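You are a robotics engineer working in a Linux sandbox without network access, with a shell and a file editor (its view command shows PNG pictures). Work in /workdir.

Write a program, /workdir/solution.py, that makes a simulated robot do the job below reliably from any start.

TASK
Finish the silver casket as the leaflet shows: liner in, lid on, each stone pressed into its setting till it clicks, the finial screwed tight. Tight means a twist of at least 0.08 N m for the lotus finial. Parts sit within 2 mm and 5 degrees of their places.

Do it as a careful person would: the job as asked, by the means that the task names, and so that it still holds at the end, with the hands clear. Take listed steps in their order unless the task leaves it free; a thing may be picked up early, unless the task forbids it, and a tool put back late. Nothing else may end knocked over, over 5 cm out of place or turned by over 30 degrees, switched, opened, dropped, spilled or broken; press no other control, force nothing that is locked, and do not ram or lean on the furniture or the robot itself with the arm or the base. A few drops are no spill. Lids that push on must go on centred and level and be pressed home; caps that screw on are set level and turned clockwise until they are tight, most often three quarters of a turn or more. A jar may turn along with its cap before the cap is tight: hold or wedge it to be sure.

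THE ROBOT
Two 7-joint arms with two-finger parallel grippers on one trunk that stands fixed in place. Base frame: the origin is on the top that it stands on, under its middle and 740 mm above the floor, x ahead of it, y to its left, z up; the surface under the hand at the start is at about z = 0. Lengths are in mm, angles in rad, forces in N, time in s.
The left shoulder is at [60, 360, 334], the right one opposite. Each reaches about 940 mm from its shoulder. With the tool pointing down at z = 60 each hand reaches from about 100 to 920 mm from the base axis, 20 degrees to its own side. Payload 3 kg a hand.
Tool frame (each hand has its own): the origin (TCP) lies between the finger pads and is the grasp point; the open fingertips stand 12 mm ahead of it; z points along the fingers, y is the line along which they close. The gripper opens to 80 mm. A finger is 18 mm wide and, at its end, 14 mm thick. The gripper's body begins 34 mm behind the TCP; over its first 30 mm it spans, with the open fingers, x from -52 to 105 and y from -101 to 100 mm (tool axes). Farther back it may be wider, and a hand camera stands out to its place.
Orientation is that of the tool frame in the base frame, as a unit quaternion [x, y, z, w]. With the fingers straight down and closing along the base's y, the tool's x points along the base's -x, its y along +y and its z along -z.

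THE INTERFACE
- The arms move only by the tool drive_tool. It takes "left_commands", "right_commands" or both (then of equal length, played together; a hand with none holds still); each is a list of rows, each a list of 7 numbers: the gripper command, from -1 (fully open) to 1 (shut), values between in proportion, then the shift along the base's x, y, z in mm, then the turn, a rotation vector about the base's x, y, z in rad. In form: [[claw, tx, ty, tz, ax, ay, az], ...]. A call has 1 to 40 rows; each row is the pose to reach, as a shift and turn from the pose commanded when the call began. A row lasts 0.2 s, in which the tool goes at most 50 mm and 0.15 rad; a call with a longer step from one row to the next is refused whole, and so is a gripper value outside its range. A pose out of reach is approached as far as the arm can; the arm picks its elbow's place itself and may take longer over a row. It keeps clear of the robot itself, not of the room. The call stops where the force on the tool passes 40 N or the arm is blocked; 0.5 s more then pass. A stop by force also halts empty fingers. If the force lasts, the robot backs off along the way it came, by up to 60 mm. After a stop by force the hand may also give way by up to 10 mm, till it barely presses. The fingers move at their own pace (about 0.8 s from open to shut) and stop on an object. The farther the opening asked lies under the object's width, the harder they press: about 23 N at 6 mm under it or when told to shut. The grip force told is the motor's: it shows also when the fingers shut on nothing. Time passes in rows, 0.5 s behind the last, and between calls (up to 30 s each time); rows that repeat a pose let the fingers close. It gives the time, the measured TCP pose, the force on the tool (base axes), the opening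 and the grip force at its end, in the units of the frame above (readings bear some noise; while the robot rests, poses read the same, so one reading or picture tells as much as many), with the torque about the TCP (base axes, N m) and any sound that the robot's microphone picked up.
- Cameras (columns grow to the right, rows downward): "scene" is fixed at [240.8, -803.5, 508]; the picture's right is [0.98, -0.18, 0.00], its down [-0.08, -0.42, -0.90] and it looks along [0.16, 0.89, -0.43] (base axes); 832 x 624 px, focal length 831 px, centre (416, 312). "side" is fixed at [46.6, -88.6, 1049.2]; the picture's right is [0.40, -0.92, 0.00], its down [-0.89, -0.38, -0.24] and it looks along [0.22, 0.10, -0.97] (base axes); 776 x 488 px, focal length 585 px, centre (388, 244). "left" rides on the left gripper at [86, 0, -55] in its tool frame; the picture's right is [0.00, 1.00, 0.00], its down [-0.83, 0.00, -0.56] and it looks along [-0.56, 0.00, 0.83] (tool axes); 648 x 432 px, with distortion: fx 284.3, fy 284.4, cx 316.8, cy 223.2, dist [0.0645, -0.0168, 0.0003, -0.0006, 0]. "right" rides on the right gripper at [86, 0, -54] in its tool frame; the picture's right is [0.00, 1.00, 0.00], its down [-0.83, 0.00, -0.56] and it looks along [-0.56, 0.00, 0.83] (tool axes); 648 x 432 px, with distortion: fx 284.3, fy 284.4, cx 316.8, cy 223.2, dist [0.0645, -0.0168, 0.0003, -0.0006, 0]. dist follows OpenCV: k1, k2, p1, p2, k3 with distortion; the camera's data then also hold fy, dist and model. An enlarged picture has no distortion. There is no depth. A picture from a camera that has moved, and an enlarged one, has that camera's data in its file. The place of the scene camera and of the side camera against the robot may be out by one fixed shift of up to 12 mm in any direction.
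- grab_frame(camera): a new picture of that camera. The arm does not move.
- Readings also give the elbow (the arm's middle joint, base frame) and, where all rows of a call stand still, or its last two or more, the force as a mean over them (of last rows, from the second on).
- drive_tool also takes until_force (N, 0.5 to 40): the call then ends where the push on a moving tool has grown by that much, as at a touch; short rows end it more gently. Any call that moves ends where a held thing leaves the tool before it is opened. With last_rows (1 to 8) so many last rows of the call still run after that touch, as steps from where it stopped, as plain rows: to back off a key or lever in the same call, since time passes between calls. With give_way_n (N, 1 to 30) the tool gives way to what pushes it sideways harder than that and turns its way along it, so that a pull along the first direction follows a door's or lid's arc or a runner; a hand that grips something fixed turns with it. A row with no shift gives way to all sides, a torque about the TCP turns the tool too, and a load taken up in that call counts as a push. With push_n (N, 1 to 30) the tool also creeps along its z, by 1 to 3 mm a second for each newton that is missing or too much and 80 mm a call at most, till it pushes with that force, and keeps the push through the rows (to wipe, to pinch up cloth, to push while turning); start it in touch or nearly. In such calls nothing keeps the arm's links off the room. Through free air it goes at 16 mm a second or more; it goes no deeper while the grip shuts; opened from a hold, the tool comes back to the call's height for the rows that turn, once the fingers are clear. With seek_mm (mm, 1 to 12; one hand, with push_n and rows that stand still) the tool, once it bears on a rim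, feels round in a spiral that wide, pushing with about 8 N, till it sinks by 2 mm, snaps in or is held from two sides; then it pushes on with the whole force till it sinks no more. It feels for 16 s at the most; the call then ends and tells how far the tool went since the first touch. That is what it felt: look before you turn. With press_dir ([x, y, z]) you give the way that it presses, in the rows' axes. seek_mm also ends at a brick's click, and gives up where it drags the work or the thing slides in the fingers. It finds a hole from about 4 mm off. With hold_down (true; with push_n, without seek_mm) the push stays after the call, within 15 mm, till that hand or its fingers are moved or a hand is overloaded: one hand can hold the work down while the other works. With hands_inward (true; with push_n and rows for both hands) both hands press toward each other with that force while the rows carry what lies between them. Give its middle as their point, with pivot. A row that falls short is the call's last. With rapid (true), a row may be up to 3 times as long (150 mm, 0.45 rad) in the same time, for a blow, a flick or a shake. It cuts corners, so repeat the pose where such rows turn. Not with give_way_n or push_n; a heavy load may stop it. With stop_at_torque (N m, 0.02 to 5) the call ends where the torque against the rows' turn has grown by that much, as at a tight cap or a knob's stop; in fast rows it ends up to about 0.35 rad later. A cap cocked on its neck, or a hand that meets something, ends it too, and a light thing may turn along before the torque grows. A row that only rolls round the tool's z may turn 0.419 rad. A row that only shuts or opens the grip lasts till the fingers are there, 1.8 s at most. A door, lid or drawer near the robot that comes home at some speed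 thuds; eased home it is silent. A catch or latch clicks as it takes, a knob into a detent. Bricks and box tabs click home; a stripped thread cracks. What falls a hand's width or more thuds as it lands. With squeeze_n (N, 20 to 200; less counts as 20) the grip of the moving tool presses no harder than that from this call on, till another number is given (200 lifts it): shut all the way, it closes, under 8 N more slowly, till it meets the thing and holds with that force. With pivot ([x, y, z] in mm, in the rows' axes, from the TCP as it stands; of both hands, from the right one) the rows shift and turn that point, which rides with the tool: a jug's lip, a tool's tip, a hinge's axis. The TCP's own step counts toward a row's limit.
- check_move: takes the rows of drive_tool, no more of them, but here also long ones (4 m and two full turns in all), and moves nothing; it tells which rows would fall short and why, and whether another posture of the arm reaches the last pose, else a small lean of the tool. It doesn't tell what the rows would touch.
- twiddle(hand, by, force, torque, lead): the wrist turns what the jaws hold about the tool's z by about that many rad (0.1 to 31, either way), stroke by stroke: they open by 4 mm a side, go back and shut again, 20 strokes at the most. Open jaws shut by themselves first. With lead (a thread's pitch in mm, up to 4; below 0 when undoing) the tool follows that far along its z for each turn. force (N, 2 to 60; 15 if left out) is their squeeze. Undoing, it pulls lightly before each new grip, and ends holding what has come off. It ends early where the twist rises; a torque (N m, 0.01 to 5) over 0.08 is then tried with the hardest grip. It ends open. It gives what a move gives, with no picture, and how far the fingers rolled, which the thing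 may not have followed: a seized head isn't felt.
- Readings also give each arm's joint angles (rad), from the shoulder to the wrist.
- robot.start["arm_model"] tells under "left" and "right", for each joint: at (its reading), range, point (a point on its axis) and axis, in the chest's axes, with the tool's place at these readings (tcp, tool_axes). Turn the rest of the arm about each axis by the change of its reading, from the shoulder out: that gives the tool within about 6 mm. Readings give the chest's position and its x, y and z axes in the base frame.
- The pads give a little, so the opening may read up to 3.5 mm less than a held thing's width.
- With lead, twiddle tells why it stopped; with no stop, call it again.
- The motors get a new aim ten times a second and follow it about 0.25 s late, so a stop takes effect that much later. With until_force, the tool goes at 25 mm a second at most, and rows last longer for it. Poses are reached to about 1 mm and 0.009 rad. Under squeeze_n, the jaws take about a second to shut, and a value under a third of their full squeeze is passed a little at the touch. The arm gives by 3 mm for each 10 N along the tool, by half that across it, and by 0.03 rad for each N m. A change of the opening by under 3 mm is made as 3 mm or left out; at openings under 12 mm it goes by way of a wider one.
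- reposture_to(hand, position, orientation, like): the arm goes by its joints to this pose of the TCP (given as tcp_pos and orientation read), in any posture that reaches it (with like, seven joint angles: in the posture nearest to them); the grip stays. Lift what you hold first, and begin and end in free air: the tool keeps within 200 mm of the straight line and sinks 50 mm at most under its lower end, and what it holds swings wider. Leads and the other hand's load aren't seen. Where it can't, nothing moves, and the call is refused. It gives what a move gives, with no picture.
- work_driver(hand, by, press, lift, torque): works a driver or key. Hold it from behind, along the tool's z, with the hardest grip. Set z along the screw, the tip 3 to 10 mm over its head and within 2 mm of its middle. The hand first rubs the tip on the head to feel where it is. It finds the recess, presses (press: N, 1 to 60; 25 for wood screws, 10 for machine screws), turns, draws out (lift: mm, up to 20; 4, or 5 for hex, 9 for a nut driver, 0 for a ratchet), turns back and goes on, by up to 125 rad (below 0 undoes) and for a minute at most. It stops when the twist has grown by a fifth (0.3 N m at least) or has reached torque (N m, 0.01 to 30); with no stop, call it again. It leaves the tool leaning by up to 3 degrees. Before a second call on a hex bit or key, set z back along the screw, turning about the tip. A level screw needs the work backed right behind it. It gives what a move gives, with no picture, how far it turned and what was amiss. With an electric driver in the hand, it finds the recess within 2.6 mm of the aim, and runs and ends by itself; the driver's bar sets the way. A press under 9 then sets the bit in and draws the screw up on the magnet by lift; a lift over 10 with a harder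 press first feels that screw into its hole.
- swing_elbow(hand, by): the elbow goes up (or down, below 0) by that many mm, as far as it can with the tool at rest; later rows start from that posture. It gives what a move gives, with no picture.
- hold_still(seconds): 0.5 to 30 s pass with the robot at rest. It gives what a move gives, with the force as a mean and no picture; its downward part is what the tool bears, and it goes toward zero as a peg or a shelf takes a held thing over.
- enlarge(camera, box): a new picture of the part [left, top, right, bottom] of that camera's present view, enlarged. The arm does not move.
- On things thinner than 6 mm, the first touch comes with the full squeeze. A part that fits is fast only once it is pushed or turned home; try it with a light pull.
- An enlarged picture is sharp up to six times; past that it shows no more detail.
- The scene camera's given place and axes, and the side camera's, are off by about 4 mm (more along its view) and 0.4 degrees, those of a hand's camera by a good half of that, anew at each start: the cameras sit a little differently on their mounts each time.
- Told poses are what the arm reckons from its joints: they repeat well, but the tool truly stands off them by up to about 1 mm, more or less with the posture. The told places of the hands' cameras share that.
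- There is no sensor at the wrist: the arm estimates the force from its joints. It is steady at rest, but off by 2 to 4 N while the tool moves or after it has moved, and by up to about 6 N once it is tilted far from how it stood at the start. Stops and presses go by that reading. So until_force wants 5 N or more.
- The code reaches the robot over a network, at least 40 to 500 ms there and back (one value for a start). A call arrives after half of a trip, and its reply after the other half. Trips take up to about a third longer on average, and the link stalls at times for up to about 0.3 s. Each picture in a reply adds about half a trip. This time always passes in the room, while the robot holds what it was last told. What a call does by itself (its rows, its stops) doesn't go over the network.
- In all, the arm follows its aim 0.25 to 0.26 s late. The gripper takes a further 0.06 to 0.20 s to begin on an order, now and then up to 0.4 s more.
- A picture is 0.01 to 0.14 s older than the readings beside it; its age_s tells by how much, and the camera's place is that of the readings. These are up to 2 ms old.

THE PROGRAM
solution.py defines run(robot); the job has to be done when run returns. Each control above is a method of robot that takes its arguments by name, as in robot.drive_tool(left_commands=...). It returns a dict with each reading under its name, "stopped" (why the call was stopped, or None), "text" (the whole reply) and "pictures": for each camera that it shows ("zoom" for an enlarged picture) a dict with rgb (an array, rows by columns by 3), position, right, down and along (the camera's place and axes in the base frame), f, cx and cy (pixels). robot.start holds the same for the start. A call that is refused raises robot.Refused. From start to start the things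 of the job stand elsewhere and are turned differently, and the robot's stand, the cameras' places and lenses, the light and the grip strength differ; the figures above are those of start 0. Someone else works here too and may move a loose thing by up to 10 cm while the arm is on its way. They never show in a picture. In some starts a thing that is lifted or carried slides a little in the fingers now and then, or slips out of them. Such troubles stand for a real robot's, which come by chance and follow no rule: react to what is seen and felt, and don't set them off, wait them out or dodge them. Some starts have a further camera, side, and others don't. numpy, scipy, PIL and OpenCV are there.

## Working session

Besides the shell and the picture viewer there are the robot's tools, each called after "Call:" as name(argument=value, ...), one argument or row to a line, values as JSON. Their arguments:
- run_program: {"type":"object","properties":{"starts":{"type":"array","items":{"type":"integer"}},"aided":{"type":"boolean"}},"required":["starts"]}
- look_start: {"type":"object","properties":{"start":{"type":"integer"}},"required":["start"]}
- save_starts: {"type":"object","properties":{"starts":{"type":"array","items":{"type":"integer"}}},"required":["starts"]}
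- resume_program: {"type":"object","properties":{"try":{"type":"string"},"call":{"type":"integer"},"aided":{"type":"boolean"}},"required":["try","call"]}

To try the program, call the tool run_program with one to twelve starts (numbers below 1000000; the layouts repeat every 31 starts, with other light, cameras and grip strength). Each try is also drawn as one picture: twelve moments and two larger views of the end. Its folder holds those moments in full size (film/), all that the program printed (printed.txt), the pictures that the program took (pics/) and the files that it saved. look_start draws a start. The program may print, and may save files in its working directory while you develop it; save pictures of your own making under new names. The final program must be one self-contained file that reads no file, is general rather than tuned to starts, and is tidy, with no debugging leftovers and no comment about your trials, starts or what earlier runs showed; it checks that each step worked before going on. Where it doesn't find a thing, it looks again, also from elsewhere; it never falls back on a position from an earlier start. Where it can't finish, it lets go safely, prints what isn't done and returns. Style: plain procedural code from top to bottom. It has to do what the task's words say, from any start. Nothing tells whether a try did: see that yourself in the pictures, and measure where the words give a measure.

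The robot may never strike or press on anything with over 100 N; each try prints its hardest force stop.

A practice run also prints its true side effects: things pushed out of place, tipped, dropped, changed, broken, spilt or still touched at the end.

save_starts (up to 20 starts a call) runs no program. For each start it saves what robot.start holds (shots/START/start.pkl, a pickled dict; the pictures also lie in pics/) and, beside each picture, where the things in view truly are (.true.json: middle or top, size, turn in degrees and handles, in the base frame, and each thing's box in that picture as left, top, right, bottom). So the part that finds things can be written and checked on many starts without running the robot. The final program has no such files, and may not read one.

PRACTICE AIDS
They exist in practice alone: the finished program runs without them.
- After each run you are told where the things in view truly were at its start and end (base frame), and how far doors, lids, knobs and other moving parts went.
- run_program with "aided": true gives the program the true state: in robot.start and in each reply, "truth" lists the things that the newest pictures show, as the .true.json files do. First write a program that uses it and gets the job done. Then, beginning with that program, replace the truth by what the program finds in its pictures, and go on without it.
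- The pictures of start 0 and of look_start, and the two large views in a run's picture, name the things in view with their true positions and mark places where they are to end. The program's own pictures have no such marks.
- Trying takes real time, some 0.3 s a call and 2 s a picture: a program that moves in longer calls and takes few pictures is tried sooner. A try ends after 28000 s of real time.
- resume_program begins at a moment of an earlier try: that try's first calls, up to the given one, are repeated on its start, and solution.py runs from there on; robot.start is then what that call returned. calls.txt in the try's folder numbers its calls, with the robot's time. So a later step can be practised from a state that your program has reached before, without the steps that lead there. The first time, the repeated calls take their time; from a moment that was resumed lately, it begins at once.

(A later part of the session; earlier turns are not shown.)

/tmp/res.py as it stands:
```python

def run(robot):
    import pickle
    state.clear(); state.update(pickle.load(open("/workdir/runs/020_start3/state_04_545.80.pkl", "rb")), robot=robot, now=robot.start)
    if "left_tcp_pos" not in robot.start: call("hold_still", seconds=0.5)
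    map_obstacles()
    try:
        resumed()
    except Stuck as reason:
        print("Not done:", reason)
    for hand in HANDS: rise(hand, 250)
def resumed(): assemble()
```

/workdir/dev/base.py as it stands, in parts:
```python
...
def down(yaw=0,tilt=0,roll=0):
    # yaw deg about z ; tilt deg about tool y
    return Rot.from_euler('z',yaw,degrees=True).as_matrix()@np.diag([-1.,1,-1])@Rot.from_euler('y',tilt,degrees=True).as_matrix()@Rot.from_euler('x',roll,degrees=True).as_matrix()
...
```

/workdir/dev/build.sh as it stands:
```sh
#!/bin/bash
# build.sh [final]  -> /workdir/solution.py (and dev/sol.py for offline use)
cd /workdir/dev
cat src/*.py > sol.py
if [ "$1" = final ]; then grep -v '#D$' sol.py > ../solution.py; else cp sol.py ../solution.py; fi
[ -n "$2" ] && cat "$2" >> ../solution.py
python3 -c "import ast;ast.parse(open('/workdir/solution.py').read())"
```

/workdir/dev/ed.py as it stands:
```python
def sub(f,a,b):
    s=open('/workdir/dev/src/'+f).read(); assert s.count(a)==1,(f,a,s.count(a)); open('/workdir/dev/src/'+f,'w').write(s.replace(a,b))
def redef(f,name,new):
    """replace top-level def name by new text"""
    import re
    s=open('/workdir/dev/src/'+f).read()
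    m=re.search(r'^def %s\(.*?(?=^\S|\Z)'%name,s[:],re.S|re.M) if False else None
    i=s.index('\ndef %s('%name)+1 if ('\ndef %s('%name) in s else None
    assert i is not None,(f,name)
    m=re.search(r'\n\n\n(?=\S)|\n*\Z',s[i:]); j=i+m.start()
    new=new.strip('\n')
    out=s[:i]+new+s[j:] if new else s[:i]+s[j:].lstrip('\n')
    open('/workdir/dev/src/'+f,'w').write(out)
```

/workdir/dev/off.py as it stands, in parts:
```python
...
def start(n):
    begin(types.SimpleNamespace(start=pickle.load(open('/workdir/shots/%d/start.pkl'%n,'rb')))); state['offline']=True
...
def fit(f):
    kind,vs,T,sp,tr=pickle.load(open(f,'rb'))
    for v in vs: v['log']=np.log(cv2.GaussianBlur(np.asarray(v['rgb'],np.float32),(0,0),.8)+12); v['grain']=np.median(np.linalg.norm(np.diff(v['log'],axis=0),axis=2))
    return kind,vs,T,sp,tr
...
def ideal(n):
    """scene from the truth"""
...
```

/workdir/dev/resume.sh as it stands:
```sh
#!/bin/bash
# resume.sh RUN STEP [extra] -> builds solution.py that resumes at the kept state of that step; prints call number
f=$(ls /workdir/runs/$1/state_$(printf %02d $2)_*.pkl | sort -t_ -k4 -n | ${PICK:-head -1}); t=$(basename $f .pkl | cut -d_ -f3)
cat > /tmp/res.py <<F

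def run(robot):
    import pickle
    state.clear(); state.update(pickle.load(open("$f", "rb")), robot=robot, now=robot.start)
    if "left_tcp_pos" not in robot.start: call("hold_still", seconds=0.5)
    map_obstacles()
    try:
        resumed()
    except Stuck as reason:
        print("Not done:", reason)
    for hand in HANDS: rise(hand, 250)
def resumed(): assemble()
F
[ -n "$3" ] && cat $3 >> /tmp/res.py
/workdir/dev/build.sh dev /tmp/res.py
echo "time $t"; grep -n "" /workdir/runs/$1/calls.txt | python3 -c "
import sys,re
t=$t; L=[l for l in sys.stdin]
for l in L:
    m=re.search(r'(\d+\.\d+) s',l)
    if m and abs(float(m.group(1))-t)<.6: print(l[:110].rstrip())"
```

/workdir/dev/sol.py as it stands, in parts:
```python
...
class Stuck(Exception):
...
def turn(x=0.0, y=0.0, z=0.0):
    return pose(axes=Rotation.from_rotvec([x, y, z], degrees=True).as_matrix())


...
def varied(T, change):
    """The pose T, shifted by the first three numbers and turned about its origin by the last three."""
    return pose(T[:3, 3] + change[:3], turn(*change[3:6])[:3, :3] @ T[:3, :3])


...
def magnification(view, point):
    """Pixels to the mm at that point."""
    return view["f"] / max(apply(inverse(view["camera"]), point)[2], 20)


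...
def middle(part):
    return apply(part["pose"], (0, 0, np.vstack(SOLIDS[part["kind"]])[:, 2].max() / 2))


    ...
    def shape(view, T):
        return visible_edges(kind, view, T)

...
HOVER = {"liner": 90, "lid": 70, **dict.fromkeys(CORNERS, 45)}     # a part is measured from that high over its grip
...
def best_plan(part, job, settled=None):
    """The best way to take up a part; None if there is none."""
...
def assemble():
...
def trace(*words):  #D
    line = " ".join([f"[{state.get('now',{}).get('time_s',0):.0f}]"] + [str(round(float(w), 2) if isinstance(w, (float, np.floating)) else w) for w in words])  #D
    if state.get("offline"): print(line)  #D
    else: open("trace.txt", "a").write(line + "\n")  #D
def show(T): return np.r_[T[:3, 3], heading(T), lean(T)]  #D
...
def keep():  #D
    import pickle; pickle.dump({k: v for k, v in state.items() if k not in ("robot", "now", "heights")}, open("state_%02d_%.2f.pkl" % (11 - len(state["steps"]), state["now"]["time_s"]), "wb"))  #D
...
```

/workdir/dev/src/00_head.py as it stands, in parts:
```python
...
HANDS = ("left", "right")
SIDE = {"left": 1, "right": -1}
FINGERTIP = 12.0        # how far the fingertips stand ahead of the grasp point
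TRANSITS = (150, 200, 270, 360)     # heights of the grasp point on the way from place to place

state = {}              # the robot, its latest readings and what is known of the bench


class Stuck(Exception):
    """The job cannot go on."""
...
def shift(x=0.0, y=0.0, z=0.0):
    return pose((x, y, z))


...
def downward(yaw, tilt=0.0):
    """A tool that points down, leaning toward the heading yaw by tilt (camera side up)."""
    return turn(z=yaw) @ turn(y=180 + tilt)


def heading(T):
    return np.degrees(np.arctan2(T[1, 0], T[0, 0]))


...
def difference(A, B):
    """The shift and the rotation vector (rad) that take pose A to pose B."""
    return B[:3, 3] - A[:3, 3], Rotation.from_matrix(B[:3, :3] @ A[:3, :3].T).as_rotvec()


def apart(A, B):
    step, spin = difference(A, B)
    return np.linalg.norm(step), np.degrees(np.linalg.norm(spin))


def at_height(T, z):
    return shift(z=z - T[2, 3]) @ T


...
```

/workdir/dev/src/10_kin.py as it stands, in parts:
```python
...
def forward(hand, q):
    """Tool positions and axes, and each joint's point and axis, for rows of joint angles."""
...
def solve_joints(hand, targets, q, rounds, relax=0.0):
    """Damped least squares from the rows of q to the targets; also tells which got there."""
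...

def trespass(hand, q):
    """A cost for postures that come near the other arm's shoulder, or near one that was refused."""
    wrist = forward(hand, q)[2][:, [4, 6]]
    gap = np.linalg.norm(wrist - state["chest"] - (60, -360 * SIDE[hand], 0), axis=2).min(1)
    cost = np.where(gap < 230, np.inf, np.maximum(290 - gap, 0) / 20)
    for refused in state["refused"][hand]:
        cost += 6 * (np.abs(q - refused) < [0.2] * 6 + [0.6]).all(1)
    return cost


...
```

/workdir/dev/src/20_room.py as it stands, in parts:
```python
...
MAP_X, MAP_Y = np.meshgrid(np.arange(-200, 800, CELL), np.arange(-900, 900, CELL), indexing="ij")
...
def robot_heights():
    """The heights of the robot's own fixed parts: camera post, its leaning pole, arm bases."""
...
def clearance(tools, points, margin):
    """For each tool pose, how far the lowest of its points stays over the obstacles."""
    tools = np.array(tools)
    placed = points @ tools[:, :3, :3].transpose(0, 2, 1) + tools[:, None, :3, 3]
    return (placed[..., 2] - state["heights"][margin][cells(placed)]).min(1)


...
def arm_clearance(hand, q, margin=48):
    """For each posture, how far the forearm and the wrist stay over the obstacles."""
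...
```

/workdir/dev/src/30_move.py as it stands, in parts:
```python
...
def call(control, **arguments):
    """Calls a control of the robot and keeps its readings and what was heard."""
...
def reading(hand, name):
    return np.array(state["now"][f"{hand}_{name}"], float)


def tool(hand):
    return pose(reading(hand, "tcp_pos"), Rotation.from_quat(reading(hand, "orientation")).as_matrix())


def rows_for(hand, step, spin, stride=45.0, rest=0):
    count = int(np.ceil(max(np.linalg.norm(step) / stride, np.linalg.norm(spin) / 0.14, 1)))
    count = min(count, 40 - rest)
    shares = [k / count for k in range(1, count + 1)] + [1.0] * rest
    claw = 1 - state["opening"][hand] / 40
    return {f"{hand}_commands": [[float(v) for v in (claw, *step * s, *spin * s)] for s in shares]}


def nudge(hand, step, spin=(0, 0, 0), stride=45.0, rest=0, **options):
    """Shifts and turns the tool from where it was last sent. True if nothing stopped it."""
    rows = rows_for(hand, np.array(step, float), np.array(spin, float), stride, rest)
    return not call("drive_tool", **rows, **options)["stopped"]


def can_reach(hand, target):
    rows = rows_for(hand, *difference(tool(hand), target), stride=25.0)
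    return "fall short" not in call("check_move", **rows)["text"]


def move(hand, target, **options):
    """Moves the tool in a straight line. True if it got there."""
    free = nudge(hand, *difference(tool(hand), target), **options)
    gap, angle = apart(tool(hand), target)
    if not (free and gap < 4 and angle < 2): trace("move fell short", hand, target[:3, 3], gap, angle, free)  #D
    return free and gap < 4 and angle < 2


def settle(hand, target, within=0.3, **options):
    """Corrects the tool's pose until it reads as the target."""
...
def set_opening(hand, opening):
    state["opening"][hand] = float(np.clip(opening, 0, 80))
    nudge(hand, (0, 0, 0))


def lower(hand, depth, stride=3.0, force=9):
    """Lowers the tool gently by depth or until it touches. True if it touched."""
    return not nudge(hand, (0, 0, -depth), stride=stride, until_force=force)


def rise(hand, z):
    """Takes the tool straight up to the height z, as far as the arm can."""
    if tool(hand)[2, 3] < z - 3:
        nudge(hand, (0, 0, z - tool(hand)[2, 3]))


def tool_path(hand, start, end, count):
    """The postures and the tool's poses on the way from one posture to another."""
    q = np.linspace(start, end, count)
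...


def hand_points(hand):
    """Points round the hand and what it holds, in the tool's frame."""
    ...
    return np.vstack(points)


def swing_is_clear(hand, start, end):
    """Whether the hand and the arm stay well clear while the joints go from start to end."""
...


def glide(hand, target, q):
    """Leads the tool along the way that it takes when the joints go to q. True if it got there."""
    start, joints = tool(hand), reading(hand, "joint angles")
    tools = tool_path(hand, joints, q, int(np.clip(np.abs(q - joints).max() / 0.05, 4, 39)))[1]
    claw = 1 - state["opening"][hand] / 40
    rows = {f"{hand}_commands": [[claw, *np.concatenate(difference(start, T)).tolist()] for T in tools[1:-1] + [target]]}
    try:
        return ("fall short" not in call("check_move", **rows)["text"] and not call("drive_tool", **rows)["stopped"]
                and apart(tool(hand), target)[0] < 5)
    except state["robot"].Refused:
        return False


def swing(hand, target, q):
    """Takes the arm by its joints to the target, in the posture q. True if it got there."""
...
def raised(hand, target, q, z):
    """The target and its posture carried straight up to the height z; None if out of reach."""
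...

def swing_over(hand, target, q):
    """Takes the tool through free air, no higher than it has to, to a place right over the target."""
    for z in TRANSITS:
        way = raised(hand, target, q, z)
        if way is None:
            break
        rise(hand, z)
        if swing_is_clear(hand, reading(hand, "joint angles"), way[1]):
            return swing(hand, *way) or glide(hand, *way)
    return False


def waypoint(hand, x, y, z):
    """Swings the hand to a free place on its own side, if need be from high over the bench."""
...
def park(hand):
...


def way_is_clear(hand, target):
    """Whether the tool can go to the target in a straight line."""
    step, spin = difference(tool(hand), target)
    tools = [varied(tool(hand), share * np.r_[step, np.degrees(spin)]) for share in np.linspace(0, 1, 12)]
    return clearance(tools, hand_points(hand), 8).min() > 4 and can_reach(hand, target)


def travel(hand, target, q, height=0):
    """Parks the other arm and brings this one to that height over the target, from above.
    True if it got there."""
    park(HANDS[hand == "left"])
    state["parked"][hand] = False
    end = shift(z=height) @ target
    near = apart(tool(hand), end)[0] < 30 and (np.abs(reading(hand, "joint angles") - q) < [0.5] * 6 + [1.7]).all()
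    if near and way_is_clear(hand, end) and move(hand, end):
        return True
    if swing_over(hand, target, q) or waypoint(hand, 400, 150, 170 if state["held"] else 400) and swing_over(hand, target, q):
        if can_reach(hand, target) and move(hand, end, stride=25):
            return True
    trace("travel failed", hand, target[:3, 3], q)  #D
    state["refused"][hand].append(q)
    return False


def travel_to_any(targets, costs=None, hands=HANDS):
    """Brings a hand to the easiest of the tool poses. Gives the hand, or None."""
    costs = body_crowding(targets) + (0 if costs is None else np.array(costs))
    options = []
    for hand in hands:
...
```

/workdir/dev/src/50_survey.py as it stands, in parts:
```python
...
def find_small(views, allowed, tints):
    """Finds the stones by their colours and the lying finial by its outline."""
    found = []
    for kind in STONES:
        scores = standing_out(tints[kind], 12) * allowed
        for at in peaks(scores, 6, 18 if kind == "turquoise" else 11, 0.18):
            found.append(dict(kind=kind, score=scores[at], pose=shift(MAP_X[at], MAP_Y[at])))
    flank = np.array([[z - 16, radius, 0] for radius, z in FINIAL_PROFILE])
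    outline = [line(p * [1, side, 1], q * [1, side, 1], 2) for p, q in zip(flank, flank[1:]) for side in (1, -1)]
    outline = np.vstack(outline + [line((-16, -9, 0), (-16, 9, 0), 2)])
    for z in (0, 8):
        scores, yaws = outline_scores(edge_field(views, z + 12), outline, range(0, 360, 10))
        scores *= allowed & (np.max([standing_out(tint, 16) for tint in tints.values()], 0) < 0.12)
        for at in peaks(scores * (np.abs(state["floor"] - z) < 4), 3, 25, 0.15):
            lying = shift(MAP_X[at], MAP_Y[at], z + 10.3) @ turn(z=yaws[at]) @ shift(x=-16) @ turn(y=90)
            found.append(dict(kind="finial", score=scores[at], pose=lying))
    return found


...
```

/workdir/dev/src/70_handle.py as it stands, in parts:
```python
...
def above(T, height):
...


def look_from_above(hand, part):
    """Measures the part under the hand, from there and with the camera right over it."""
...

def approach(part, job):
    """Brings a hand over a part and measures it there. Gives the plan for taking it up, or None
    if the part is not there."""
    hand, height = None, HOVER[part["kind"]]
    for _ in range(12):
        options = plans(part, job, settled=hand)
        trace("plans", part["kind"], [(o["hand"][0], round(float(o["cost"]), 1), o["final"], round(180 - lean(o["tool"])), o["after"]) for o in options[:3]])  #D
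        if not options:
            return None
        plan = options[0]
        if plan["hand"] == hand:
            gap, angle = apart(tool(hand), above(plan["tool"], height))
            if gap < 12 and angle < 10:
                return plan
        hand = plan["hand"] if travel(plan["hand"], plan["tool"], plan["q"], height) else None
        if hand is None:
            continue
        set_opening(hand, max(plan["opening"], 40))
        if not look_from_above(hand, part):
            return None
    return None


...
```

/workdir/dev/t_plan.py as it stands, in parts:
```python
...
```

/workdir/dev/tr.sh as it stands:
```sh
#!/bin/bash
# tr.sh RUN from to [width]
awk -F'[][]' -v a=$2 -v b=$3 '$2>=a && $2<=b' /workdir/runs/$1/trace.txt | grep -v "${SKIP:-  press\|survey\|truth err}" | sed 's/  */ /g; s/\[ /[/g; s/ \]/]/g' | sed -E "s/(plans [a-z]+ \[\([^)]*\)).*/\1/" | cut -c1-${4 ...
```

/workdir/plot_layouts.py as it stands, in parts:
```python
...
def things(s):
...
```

```bash
cd /workdir/dev; python3 - <<'E'
from ed import *
sub('00_head.py','''place to place

''','''place to place
EXITS = [(0, 0)] + [(far * np.cos(way), far * np.sin(way))      # level shifts on the way up from a tight place
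                    for far in (60, 120, 200) for way in np.radians((0, 40, -40, 80, -80))]

''')
redef('10_kin.py','trespass','''
def shoulder_gap(hand, q):
    """For each posture, how far the wrist stays from the other arm's shoulder."""
    wrist = forward(hand, q)[2][:, [4, 6]]
    return np.linalg.norm(wrist - state["chest"] - (60, -360 * SIDE[hand], 0), axis=2).min(1)


def trespass(hand, q):
    """A cost for postures that come near the other arm, or near one that was refused."""
    gap = shoulder_gap(hand, q)
    cost = np.where(gap < 230, np.inf, np.maximum(290 - gap, 0) / 20)
    for refused in state["refused"][hand]:
        cost += 6 * (np.abs(q - refused) < [0.2] * 6 + [0.6]).all(1)
    return cost
''')
redef('30_move.py','rows_for','''
def rows_for(hand, changes):
    """Commands that take the tool through these shifts and turns, the grip staying as it is."""
    claw = 1 - state["opening"][hand] / 40
    return {f"{hand}_commands": [[float(v) for v in (claw, *step, *spin)] for step, spin in changes]}
''')
redef('30_move.py','nudge','''
def nudge(hand, step, spin=(0, 0, 0), stride=45.0, rest=0, **options):
    """Shifts and turns the tool from where it was last sent. True if nothing stopped it."""
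    step, spin = np.array(step, float), np.array(spin, float)
    count = min(int(np.ceil(max(np.linalg.norm(step) / stride, np.linalg.norm(spin) / 0.14, 1))), 40 - rest)
    shares = [k / count for k in range(1, count + 1)] + [1.0] * rest
    return not call("drive_tool", **rows_for(hand, [(s * step, s * spin) for s in shares]), **options)["stopped"]
''')
redef('30_move.py','can_reach','''
def can_reach(hand, targets):
    """Whether the robot can take the tool through these poses from where it is."""
    text = call("check_move", **rows_for(hand, [difference(tool(hand), T) for T in targets]))["text"]
    if "fall short" in text: trace("cannot reach", hand, targets[-1][:3, 3], text[28:150])  #D
    return "fall short" not in text
''')
redef('30_move.py','glide','''
def glide(hand, target, q):
    """Leads the tool along the way that it takes when the joints go to q. True if it got there."""
    joints = reading(hand, "joint angles")
    tools = tool_path(hand, joints, q, int(np.clip(np.abs(q - joints).max() / 0.05, 4, 39)))[1][1:-1] + [target]
    try:
        if can_reach(hand, tools):
            call("drive_tool", **rows_for(hand, [difference(tool(hand), T) for T in tools]))
    except state["robot"].Refused:
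        return False
    return apart(tool(hand), target)[0] < 5
''')
redef('30_move.py','swing_over','''
def gate(hand, T, q):
    """The nearest roomy pose at travelling height that a free, straight line joins to the pose T
    with the posture q, and the posture there. None if there is none."""
    ends = np.array([at_height(shift(x, y) @ T, max(TRANSITS[0], T[2, 3])) for x, y in EXITS])
    q, points, good = np.tile(q, (len(ends), 1)), hand_points(hand), True
    for share in np.linspace(0, 1, 11)[1:]:
        tools = T + share * (ends - T)
        q, reached = solve_joints(hand, tools, q, 7, relax=0.04)
        good = good & reached & (clearance(tools, points, 2) > 0) & (arm_clearance(hand, q) > 0)
    tightness = (np.linalg.norm(EXITS, axis=1) + 300 * (clearance(ends, points, 40) < 10)
                 + 300 * (arm_clearance(hand, q, 80) < 0) + 300 * (shoulder_gap(hand, q) < 270))
    best = np.where(good, tightness, np.inf).argmin()
    return (ends[best], q[best]) if good[best] else None


def line_clearance(hand, target):
    """How far the hand stays over the obstacles on the straight line to the target."""
    step, spin = difference(tool(hand), target)
    tools = [varied(tool(hand), share * np.r_[step, np.degrees(spin)]) for share in np.linspace(0, 1, 16)]
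    return clearance(tools, hand_points(hand), 8).min()


def steer(hand, target):
    """Moves the tool in a straight line, slowly where it passes close by things. True if it got there."""
    return apart(tool(hand), target)[0] < 3 or move(hand, target, stride=30 if line_clearance(hand, target) > 4 else 4)


def swing_over(hand, target, q):
    """Takes the tool through free air, no higher than it has to, to a place right over the target."""
    way_out = gate(hand, tool(hand), reading(hand, "joint angles"))
    if way_out:
        steer(hand, way_out[0])
    for z in TRANSITS:
        way = raised(hand, target, q, z)
        if way is None:
            break
        rise(hand, z)
        if swing_is_clear(hand, reading(hand, "joint angles"), way[1]):
            return swing(hand, *way) or glide(hand, *way)
    trace("no clear swing", hand, target[:3, 3], z)  #D
    return False
''')
redef('30_move.py','way_is_clear','''
def way_is_clear(hand, target):
    return line_clearance(hand, target) > 4 and can_reach(hand, [target])
''')
redef('30_move.py','travel','''
def travel(hand, target, q, height=0):
    """Parks the other arm and brings this one to that height over the target, where its posture
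    is to be q. True if it got there and can go on down."""
    park(HANDS[hand == "left"])
    state["parked"][hand] = False
    end = shift(z=height) @ target
    near = apart(tool(hand), end)[0] < 30 and (np.abs(reading(hand, "joint angles") - q) < [0.5] * 6 + [1.7]).all()
    if near and line_clearance(hand, end) > 4 and can_reach(hand, [end, target]) and move(hand, end):
        return True
    way_in = gate(hand, end, q)
    if way_in and (swing_over(hand, *way_in)
                   or waypoint(hand, 400, 150, 170 if state["held"] else 400) and swing_over(hand, *way_in)):
        if can_reach(hand, [way_in[0], end, target]):
            straight = np.linalg.norm(way_in[0][:2, 3] - end[:2, 3]) < 1
            if (straight or steer(hand, way_in[0])) and steer(hand, end):
                return True
    trace("travel failed", hand, target[:3, 3], q, way_in and way_in[0][:3, 3])  #D
    state["refused"][hand].append(q)
    return False
''')
redef('70_handle.py','approach','''
def inspect(part):
    """Measures a part from wherever a hand can look down on it. False if it is not there."""
    targets = [shift(*middle(part)) @ shift(z=height) @ downward(yaw, tilt)
               for yaw in range(0, 360, 30) for tilt in (0, 30) for height in (70, 120)]
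    hand = travel_to_any(targets, costs=[T[2, 3] / 40 for T in targets])
    if hand:
        set_opening(hand, 60)
    return bool(hand) and look_from_above(hand, part)


def approach(part, job):
    """Brings a hand over a part and measures it there. Gives the plan for taking it up, or None
    if the part is not there."""
    hand, height, measured = None, HOVER[part["kind"]], False
    for _ in range(14):
        plan = best_plan(part, job, settled=hand)
        trace("plan", part["kind"], middle(part), plan and (plan["hand"][0], round(float(plan["cost"]), 1), plan["final"], round(heading(plan["tool"]) + 180), round(np.degrees(np.arcsin(plan["tool"][2, 0]))), plan["after"], round(plan["opening"])))  #D
        if plan is None and measured:
            break
        if plan is None:
            there = inspect(part)
        else:
            gap, angle = apart(tool(plan["hand"]), above(plan["tool"], height))
            if plan["hand"] == hand and gap < 12 and angle < 10:
                return plan
            hand = plan["hand"] if travel(plan["hand"], plan["tool"], plan["q"], height) else None
            if hand is None:
                continue
            set_opening(hand, max(plan["opening"], 40))
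            there = look_from_above(hand, part)
        if not there:
            return None
        measured = True
    raise Stuck(f"the {part['kind']} lies where neither hand can take it up")
''')
sub('50_survey.py','score=scores[at], pose=shift(MAP_X[at], MAP_Y[at])))','score=scores[at], pose=shift(MAP_X[at], MAP_Y[at], state["floor"][at])))')
E
./build.sh; cat ../runs/021_start3/calls.txt | sed -n 300,305p; ls ../runs/020_start3/*.pkl ../runs/021_start3/state* | grep state
```

```text
300 419.6 s check_move
301 420.7 s drive_tool
302 420.8 s enlarge
303 422.4 s drive_tool
304 425.7 s drive_tool
305 427.3 s drive_tool
../runs/020_start3/state_00_56.30.pkl
../runs/020_start3/state_01_128.10.pkl
../runs/020_start3/state_02_278.30.pkl
../runs/020_start3/state_03_396.40.pkl
../runs/020_start3/state_04_545.80.pkl
../runs/021_start3/state_04_545.20.pkl
../runs/021_start3/state_05_669.50.pkl
../runs/021_start3/state_06_740.90.pkl
../runs/021_start3/state_07_806.60.pkl
../runs/021_start3/state_08_953.60.pkl
```

```bash
cd /workdir/dev; python3 - <<'E'
from ed import *
redef('80_assemble.py','screw_on','''
def screw_on(hand, part, hold, target, job):
    move(hand, above(target, 16), stride=8)
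    settle(hand, above(target, 11), within=0.25)
    idle = reading(hand, "ft_force")
    lower(hand, 12, stride=1, force=6)
    trace("finial down", difference(target, tool(hand))[0], reading(hand, "ft_force") - idle)  #D
    keep()  #D
    for _ in range(2):
        reply = call("twiddle", hand=hand, by=12, force=15, torque=0.1, lead=0.8)
        trace({k: v for k, v in reply.items() if k not in ("truth", "pictures", "text") and "joint" not in k and "elbow" not in k and not k.startswith(HANDS[hand == "left"])}, difference(target, tool(hand))[0])
        if reply["stopped"]: break
    raise Stuck("todo")
''')
E
cat > /tmp/x.py <<'E'
def resumed():
    state["steps"] = state["steps"][-1:]
    state["ground"] = np.where(np.hypot(MAP_X - 60, np.abs(MAP_Y) - 360) < 160, robot_heights(), np.where(np.hypot(MAP_X, MAP_Y) < 110, robot_heights(), state["ground"])).astype(np.float32)
    assemble()
E
./resume.sh 020_start3 2 /tmp/x.py
```

```text
time 278.30
191:191 278.3 s drive_tool
192:192 278.4 s enlarge
```

Call:
resume_program(
  try="runs/020_start3",
  call=192,
  aided=true,
)

```text
start 3: the program ran to its end; ended at 471 s after 82 calls; force stops 0; side effects: none; picture: runs/024_start3/film.png
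truly, at the start (base frame, mm): velvet liner middle [270.0, 268.0, 14.0], turned -26.0 degrees; casket lid middle [311.0, 413.0, 16.0], turned 83.0 degrees; oval turquoise middle [250.0, -210.0, 6.0], turned -156.0 degrees; oval turquoise middle [309.0, 73.0, 6.0], turned -86.0 degrees; square amethyst middle [352.0, 89.0, 5.0], turned 28.0 degrees; square amethyst middle [60.0, 117.0, 5.0], turned -94.0 degrees; round garnet middle [384.0, 22.0, 5.0], turned 119.0 degrees; round garnet middle [214.0, -202.0, 5.0], turned 44.0 degrees; round garnet middle [80.0, 220.0, 5.0], turned 176.0 degrees; round garnet middle [14.0, -153.0, 5.0], turned -42.0 degrees; lotus finial middle [359.0, -98.0, 11.0], turned 168.0 degrees; leaflet middle [547.0, 113.0, 133.0], turned -81.0 degrees; leaflet middle [514.0, -460.0, 133.0], turned -90.0 degrees; teal-stone link middle [303.0, -292.0, 25.0], turned -90.0 degrees; sorting board middle [233.0, -75.0, 4.0], turned -90.0 degrees
truly, at the end (base frame, mm): velvet liner middle [212.0, 110.0, 30.0], turned 90.0 degrees; casket lid middle [213.0, 109.0, 62.0], turned 90.0 degrees; oval turquoise middle [250.0, -210.0, 6.0], turned -156.0 degrees; oval turquoise middle [309.0, 73.0, 6.0], turned -86.0 degrees; square amethyst middle [352.0, 89.0, 5.0], turned 28.0 degrees; square amethyst middle [60.0, 117.0, 5.0], turned -94.0 degrees; round garnet middle [384.0, 22.0, 5.0], turned 119.0 degrees; round garnet middle [214.0, -202.0, 5.0], turned 44.0 degrees; round garnet middle [80.0, 220.0, 5.0], turned 176.0 degrees; round garnet middle [14.0, -153.0, 5.0], turned -42.0 degrees; lotus finial middle [213.0, 109.0, 89.0], turned -115.0 degrees; silver casket middle [213.0, 109.0, 32.0], turned -90.0 degrees; sorting board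 middle [233.0, -75.0, 4.0], turned -90.0 degrees; leaflet middle [547.0, 113.0, 133.0], turned -81.0 degrees; file tray middle [80.0, 740.0, 7.0], turned -90.0 degrees; hand file middle [259.0, 634.0, 8.0], turned 8.0 degrees
Not done: todo
```

```bash
cd /workdir; SKIP="  press" dev/tr.sh $(ls runs | tail -1) 0 9999 700
```

```text
[277] plan finial [356.98 -98.17 10.3] ('r', 6.3, False, 170, -20, 55, 31)
[283] swivel right reposture_to [358.2 -98.7 200.1] [0.53 -0.11 0.1 2.54 0.31 0.98 -2.55]
[288] shape finial [334.09 -90.88 7.82 133.29 94.75] [0.48, 0.37, 0.22, 0.22, 0.32, 0.29, 0.26, 0.16, 0.31]
[288] truth err finial [-8.13 4.81 -4.58] yaw -34.71 tilt 90
[288] plan finial [350.87 -93.19 6.42] ('r', 14.0, False, 172, 0, 0, 31)
[296] shape finial [341.48 -93.13 10.68 -45.32 85.86] [0.44, 0.18, 0.22, 0.25, 0.24, 0.33, 0.21, 0.2, 0.31]
[296] truth err finial [-0.81 2.01 0.91] yaw -33.32 tilt 90
[296] plan finial [358.19 -95.99 11.91] ('r', 6.8, False, 170, -20, 55, 31)
[304] shape finial [341.57 -92.16 11.8 109.02 90.58] [0.78]
[304] truth err finial [-0.79 2.37 0.63] yaw 31.02 tilt 90
[304] plan finial [358.21 -95.63 11.63] ('r', 6.5, False, 168, -20, 55, 31)
[313] gripped finial width 19.8 off [0.29 -0.12 -0.05]
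[328] put down [368.08 -91.04 3.68 -99.04 15.89] tilt 55
[328] plan finial [367.35 -95.64 20.03] ('r', 4.9, False, 81, 0, 10, 31)
[338] shape finial [368.74 -90.76 0.16 0.04 1.05] [0.5, 0.48, 0.33, 0.27, 0.28, 0.37, 0.25, 0.34, 0.2, 0.2]
[338] truth err finial [0.55 1.48 0.15] yaw 15.04 tilt 0
[338] plan finial [368.55 -90.52 17.15] ('r', 1.3, True, 75, 0, 0, 31)
[353] gripped finial width 19.8 off [-0.36 0.03 -0.15]
[363] shape lid [211.43 112.34 47.04 89.96 0.16] [0.61, 0.6, 0.6]
[363] truth err lid [-0.6 1.37 1.04] yaw -0.04 tilt 0
[363] in hand finial moved (tool axes) [1.44 0.22 -0.44] [-0.73 3.9 -0.12] 0.61 True
[374] finial down [0.26 -0.9 5.96] [0.1 -0.6 -1.8]
[417] {'stopped': None, 'time_s': 417.0, 'right_tcp_pos': [211.1, 109.0, 98.3], 'right_orientation': [-0.284, 0.959, 0.001, 0.0], 'right_ft_force': [1.3, -1.1, 1.0], 'right_mean force': [1.15, -0.86, 1.02], 'right_wrist_torque': [0.12, 0.29, -0.07], 'right_width': 32.0, 'right_grasp_force': 0.0, 'chest position': [-0.0, -0.0, 334.1], 'chest axes': [[1.0, 0.0, 0.0], [0.0, 1.0, 0.0], [0.0, 0.0, 1.0]], 'fingers rolled': 12.008, 'strokes': 5} [1.16 -3.3 5.36]
[470] {'stopped': None, 'time_s': 469.8, 'right_tcp_pos': [212.7, 108.6, 96.4], 'right_orientation': [-0.537, 0.843, 0.001, 0.003], 'right_ft_force': [0.3, 0.6, -0.1], 'right_mean force': [0.06, 0.54, -0.08], 'right_wrist_torque': [0.0, 0.07, -0.13], 'right_width': 32.0, 'right_grasp_force': 0.0, 'chest position': [-0.0, -0.0, 334.1], 'chest axes': [[1.0, 0.0, 0.0], [0.0, 1.0, 0.0], [0.0, 0.0, 1.0]], 'fingers rolled': 12.008, 'strokes': 6} [2.76 -3.7 3.46]
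```

```bash
cd /workdir; ls runs | tail -3; ls runs/024_start3; tail -8 runs/024_start3/calls.txt; grep -n "def screw_on" -A14 dev/src/80_assemble.py | head -20
```

```text
022_start3
023_start3
024_start3
calls.txt
film
film.png
fit_0288_010_shape_finial.pkl
fit_0296_011_shape_finial.pkl
fit_0304_012_shape_finial.pkl
fit_0337_013_shape_finial.pkl
fit_0362_014_shape_lid.pkl
fit_0362_015_shape_finial.pkl
pics
printed.txt
solution.py
state_10_277.40.pkl
state_10_374.20.pkl
trace.txt
267 368.7 s drive_tool
268 369.8 s drive_tool
269 371.0 s drive_tool
270 372.1 s drive_tool
271 374.2 s drive_tool
272 417.0 s twiddle
273 469.8 s twiddle
274 471.1 s drive_tool
111:def screw_on(hand, part, hold, target, job):
112-    move(hand, above(target, 16), stride=8)
113-    settle(hand, above(target, 11), within=0.25)
114-    idle = reading(hand, "ft_force")
115-    lower(hand, 12, stride=1, force=6)
116-    trace("finial down", difference(target, tool(hand))[0], reading(hand, "ft_force") - idle)  #D
117-    keep()  #D
118-    for _ in range(2):
119-        reply = call("twiddle", hand=hand, by=12, force=15, torque=0.1, lead=0.8)
120-        trace({k: v for k, v in reply.items() if k not in ("truth", "pictures", "text") and "joint" not in k and "elbow" not in k and not k.startswith(HANDS[hand == "left"])}, difference(target, tool(hand))[0])
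121-        if reply["stopped"]: break
122-    raise Stuck("todo")
123-
124-
125-def next_part(kind):
```

View /workdir/runs/024_start3/film.png

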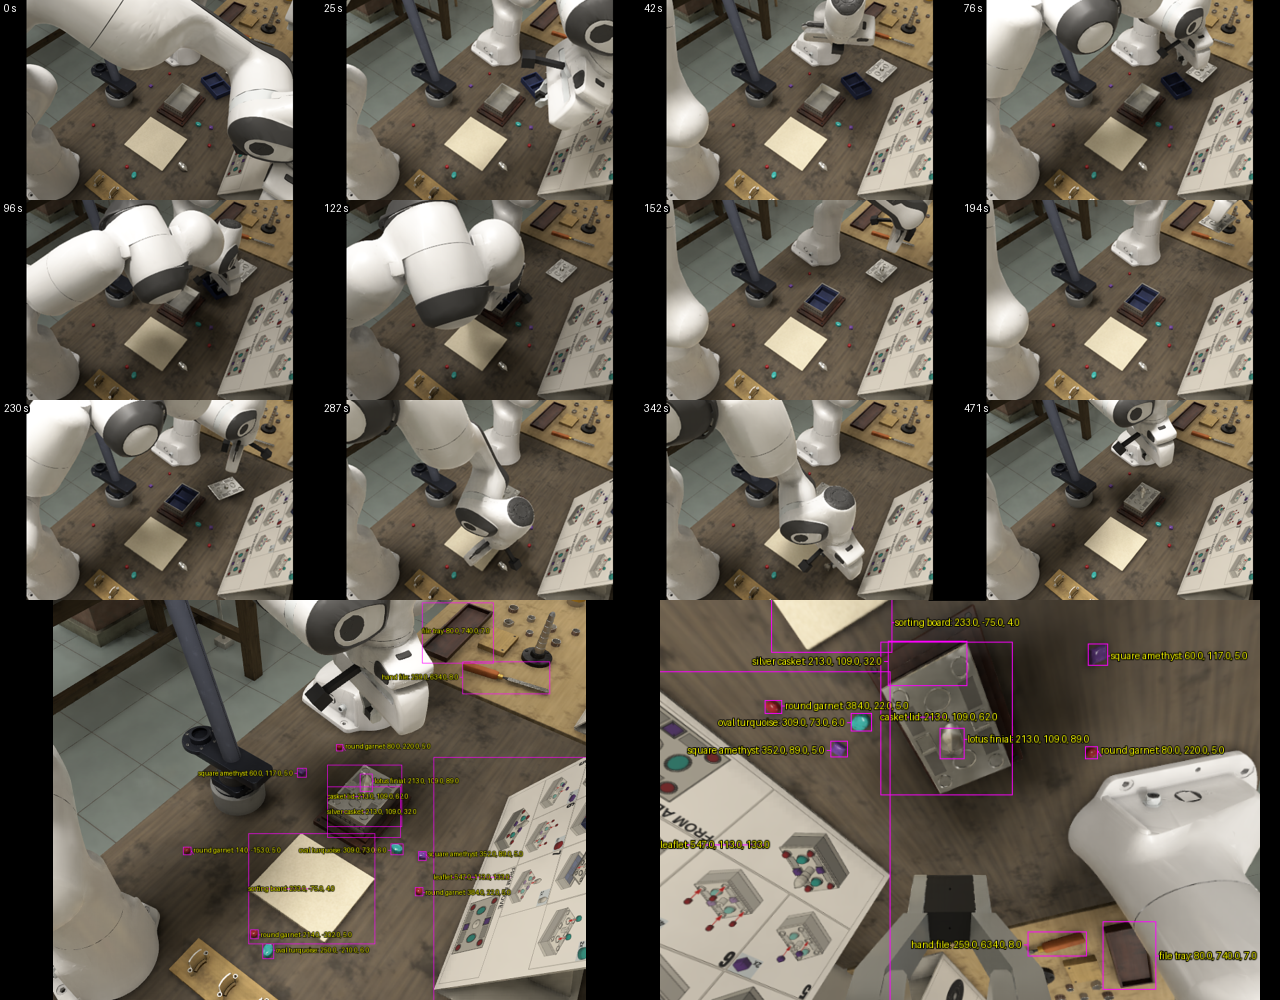

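```bash
cd /workdir/dev; cat > /tmp/x.py <<'E'
def resumed():
    hand = "right"; T0 = tool(hand)
    def fin():
        call("grab_frame", camera=hand)
        return [(t["name"][-6:], t["centre"], t["yaw"], t["tilt"]) for t in state["truth"] if "finial" in t["name"] or "lid" in t["name"]]
    trace(fin(), reading(hand, "joint angles"))
    for _ in range(9):
        reply = call("twiddle", hand=hand, by=6.28, force=15, torque=0.12, lead=1.0)
        trace(reply["stopped"], reply.get("fingers rolled"), reply.get("strokes"), tool(hand)[:3, 3], reading(hand, "wrist_torque"), reading(hand, "joint angles")[6], fin())
        if reply["stopped"]:
            trace(reply["text"].replace("\n", " | ")); break
    state["opening"][hand] = 32
    nudge(hand, (0, 0, 0), rest=3); idle = reading(hand, "wrist_torque"); trace("idle", idle)
    set_opening(hand, 0)
    nudge(hand, (0, 0, 0), rest=3); trace("shut", reading(hand, "wrist_torque") - idle, reading(hand, "width"))
    for _ in range(8):
        nudge(hand, (0, 0, 0), (0, 0, -0.03), rest=3); trace("roll", reading(hand, "wrist_torque") - idle, heading(tool(hand)), fin())
    set_opening(hand, 32)
E
PICK="tail -1" ./resume.sh 024_start3 10 /tmp/x.py
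```

```text
time 374.20
271:271 374.2 s drive_tool
```

Call:
resume_program(
  try="runs/024_start3",
  call=271,
  aided=true,
)

```text
start 3: the program ran to its end; ended at 558 s after 34 calls; force stops 0; side effects: none; picture: runs/025_start3/film.png
truly, at the start (base frame, mm): velvet liner middle [270.0, 268.0, 14.0], turned -26.0 degrees; casket lid middle [311.0, 413.0, 16.0], turned 83.0 degrees; oval turquoise middle [250.0, -210.0, 6.0], turned -156.0 degrees; oval turquoise middle [309.0, 73.0, 6.0], turned -86.0 degrees; square amethyst middle [352.0, 89.0, 5.0], turned 28.0 degrees; square amethyst middle [60.0, 117.0, 5.0], turned -94.0 degrees; round garnet middle [384.0, 22.0, 5.0], turned 119.0 degrees; round garnet middle [214.0, -202.0, 5.0], turned 44.0 degrees; round garnet middle [80.0, 220.0, 5.0], turned 176.0 degrees; round garnet middle [14.0, -153.0, 5.0], turned -42.0 degrees; lotus finial middle [359.0, -98.0, 11.0], turned 168.0 degrees; leaflet middle [547.0, 113.0, 133.0], turned -81.0 degrees; leaflet middle [514.0, -460.0, 133.0], turned -90.0 degrees; teal-stone link middle [303.0, -292.0, 25.0], turned -90.0 degrees; sorting board middle [233.0, -75.0, 4.0], turned -90.0 degrees
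truly, at the end (base frame, mm): casket lid middle [213.0, 110.0, 62.0], turned 89.0 degrees; oval turquoise middle [250.0, -210.0, 6.0], turned -156.0 degrees; oval turquoise middle [309.0, 73.0, 6.0], turned -86.0 degrees; square amethyst middle [352.0, 89.0, 5.0], turned 28.0 degrees; square amethyst middle [60.0, 117.0, 5.0], turned -94.0 degrees; round garnet middle [384.0, 22.0, 5.0], turned 119.0 degrees; round garnet middle [214.0, -202.0, 5.0], turned 44.0 degrees; round garnet middle [80.0, 220.0, 5.0], turned 176.0 degrees; round garnet middle [14.0, -153.0, 5.0], turned -42.0 degrees; lotus finial middle [213.0, 110.0, 87.0], turned 177.0 degrees; silver casket middle [213.0, 110.0, 32.0], turned -91.0 degrees; sorting board middle [233.0, -75.0, 4.0], turned -90.0 degrees; leaflet middle [547.0, 113.0, 133.0], turned -81.0 degrees; file tray middle [80.0, 740.0, 7.0], turned -90.0 degrees; hand file middle [259.0, 634.0, 8.0], turned 8.0 degrees
```

```bash
cd /workdir; SKIP="  press" dev/tr.sh $(ls runs | tail -1) 0 9999 1200
```

```text
[375] [('et lid', [212.0, 111.0, 62.0], 90.0, 0), ('finial', [212.0, 111.0, 92.0], 178.0, 0)] [1.27 0.28 -0.01 2.42 0.02 0.45 -1.9]
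[394] None 6.28 3 [211.5 109.7 95.9] [0.36 0.16 0.02] 1.17 [('et lid', [212.0, 110.0, 62.0], 90.0, 0), ('finial', [212.0, 110.0, 91.0], 178.0, 0)]
[422] None 6.28 3 [211.8 108.7 94.7] [0.05 0.25 0.07] 1.23 [('et lid', [212.0, 109.0, 62.0], 90.0, 0), ('finial', [212.0, 109.0, 90.0], 179.0, 0)]
[449] None 6.28 3 [212. 108. 93.2] [0.16 0.17 -0.08] 1.22 [('et lid', [212.0, 109.0, 62.0], 90.0, 0), ('finial', [212.0, 109.0, 90.0], 179.0, 0)]
[477] None 6.28 3 [212.5 108.5 92.3] [0.09 0.29 -0.22] 1.22 [('et lid', [213.0, 109.0, 62.0], 90.0, 0), ('finial', [213.0, 109.0, 89.0], 179.0, 0)]
[505] None 6.28 3 [213.3 108.5 91.9] [0.11 0.17 -0.09] 1.21 [('et lid', [214.0, 109.0, 62.0], 90.0, 0), ('finial', [214.0, 109.0, 88.0], 178.0, 0)]
[540] the twist at the wrist rose to the torque asked for 5.5 4 [213.6 109.3 91.] [0. 0.22 -0.12] 0.17 [('et lid', [214.0, 109.0, 62.0], 91.0, 0), ('finial', [214.0, 109.0, 87.0], -175.0, 0)]
[540] time_s: 540.4 | left_tcp_pos: [170.0, 760.1, 429.7] | left_orientation: [-0.607, 0.795, 0.0, 0.0] | left_ft_force: [0.7, 0.5, -0.1] | left_mean force: [0.77, 0.5, -0.08] | left_wrist_torque: [-0.13, 0.08, 0.07] | left_width: 27.2 | left_grasp_force: 0.0 | left_joint angles: [-1.253, -0.457, -0.042, 2.283, -0.019, 1.316, 0.019] | left_elbow: [36.0, 299.1, 654.0] | right_tcp_pos: [213.6, 109.3, 91.0] | right_orientation: [-0.531, 0.847, 0.011, -0.007] | right_ft_force: [1.8, -1.1, 1.5] | right_mean force: [1.77, -1.16, 1.52] | right_wrist_torque: [0.0, 0.22, -0.12] | right_width: 32.3 | right_grasp_force: 0.0 | right_joint angles: [1.054, 0.298, 0.183, 2.419, -0.068, 0.426, 0.169] | right_elbow: [131.0, -203.9, 611.9] | chest position: [-0.0, -0.0, 334.1] | chest axes: [[1.0, 0.0, 0.0], [0.0, 1.0, 0.0], [0.0, 0.0, 1.0]] | fingers rolled: 5.498 | strokes: 4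 | stopped: the twist at the wrist rose to the torque asked for
[542] idle [0. 0.23 -0.11]
[544] shut [-0.01 0. -0.04] 19.8
[546] roll [0.16 0.13 0.09] -117.17 [('et lid', [214.0, 109.0, 62.0], 89.0, 0), ('finial', [214.0, 109.0, 87.0], -176.0, 0)]
[547] roll [0.08 0. 0.14] -119.08 [('et lid', [214.0, 109.0, 62.0], 89.0, 0), ('finial', [214.0, 109.0, 87.0], -178.0, 0)]
[549] roll [0.14 -0.07 0.24] -120.51 [('et lid', [213.0, 109.0, 62.0], 89.0, 0), ('finial', [213.0, 109.0, 87.0], -180.0, 0)]
[550] roll [0.34 -0.17 0.22] -122.51 [('et lid', [213.0, 109.0, 62.0], 89.0, 0), ('finial', [213.0, 109.0, 87.0], 178.0, 0)]
[552] roll [0.28 -0.1 0.2] -123.9 [('et lid', [213.0, 109.0, 62.0], 89.0, 0), ('finial', [213.0, 109.0, 87.0], 177.0, 0)]
[553] roll [0.25 -0.09 0.17] -125.74 [('et lid', [213.0, 110.0, 62.0], 89.0, 0), ('finial', [213.0, 110.0, 87.0], 177.0, 0)]
[554] roll [0.3 -0.08 0.21] -127.38 [('et lid', [213.0, 110.0, 62.0], 89.0, 0), ('finial', [213.0, 110.0, 87.0], 177.0, 0)]
[556] roll [0.23 0.01 0.21] -129.33 [('et lid', [213.0, 110.0, 62.0], 89.0, 0), ('finial', [213.0, 110.0, 87.0], 177.0, 0)]
```

```bash
cd /workdir/dev; cat > t_fin.py <<'E'
from off import *
import sys
start(3); ims=[]
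for f in sorted(sum([glob.glob('/workdir/runs/%s/fit_*finial.pkl'%r) for r in sys.argv[1:]],[])):
    kind,vs,T,sp,tr=fit(f); t=[t for t in tr if 'finial' in t['name']][0]
    Tt=shift(*t['centre'])@turn(z=t['yaw'])@turn(y=t['tilt'])@shift(z=-17)
    for v in vs:
        im=(255*(v['rgb'][:,:,::-1]/255.)**.8).astype(np.uint8).copy()
        ims.append(cv2.resize(im,(400,400*im.shape[0]//im.shape[1])))
    print(f[-28:],len(vs),show(T),t['centre'],t['yaw'],t['tilt'],[round(magnification(v,T[:3,3]),1) for v in vs])
H=max(i.shape[0] for i in ims); ims=[np.pad(i,((0,H-i.shape[0]),(0,0),(0,0))) for i in ims]; ims+=[0*ims[0]]*(-len(ims)%5)
cv2.imwrite('../v/a.png',np.vstack([np.hstack(ims[k:k+5]) for k in range(0,len(ims),5)]))
E
python3 t_fin.py 024_start3
```

```text
it_0288_010_shape_finial.pkl 2 [340.24 -95.22  10.3  -10.    90.  ] [359.0, -98.0, 11.0] 168.0 90 [9.5, 7.4]
it_0296_011_shape_finial.pkl 2 [334.03 -90.87  10.3   -7.83  90.  ] [359.0, -98.0, 11.0] 168.0 90 [7.5, 7.0]
it_0304_012_shape_finial.pkl 2 [341.43 -93.12  10.3   -9.73  90.  ] [359.0, -98.0, 11.0] 168.0 90 [9.4, 7.6]
it_0337_013_shape_finial.pkl 2 [367.35 -95.64   0.     0.     0.  ] [368.0, -92.0, 17.0] 75.0 0 [8.1, 8.1]
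it_0362_015_shape_finial.pkl 1 [210.9  114.14 121.25 105.22   0.66] [213.0, 113.0, 138.0] -179.0 1 [6.3]
```

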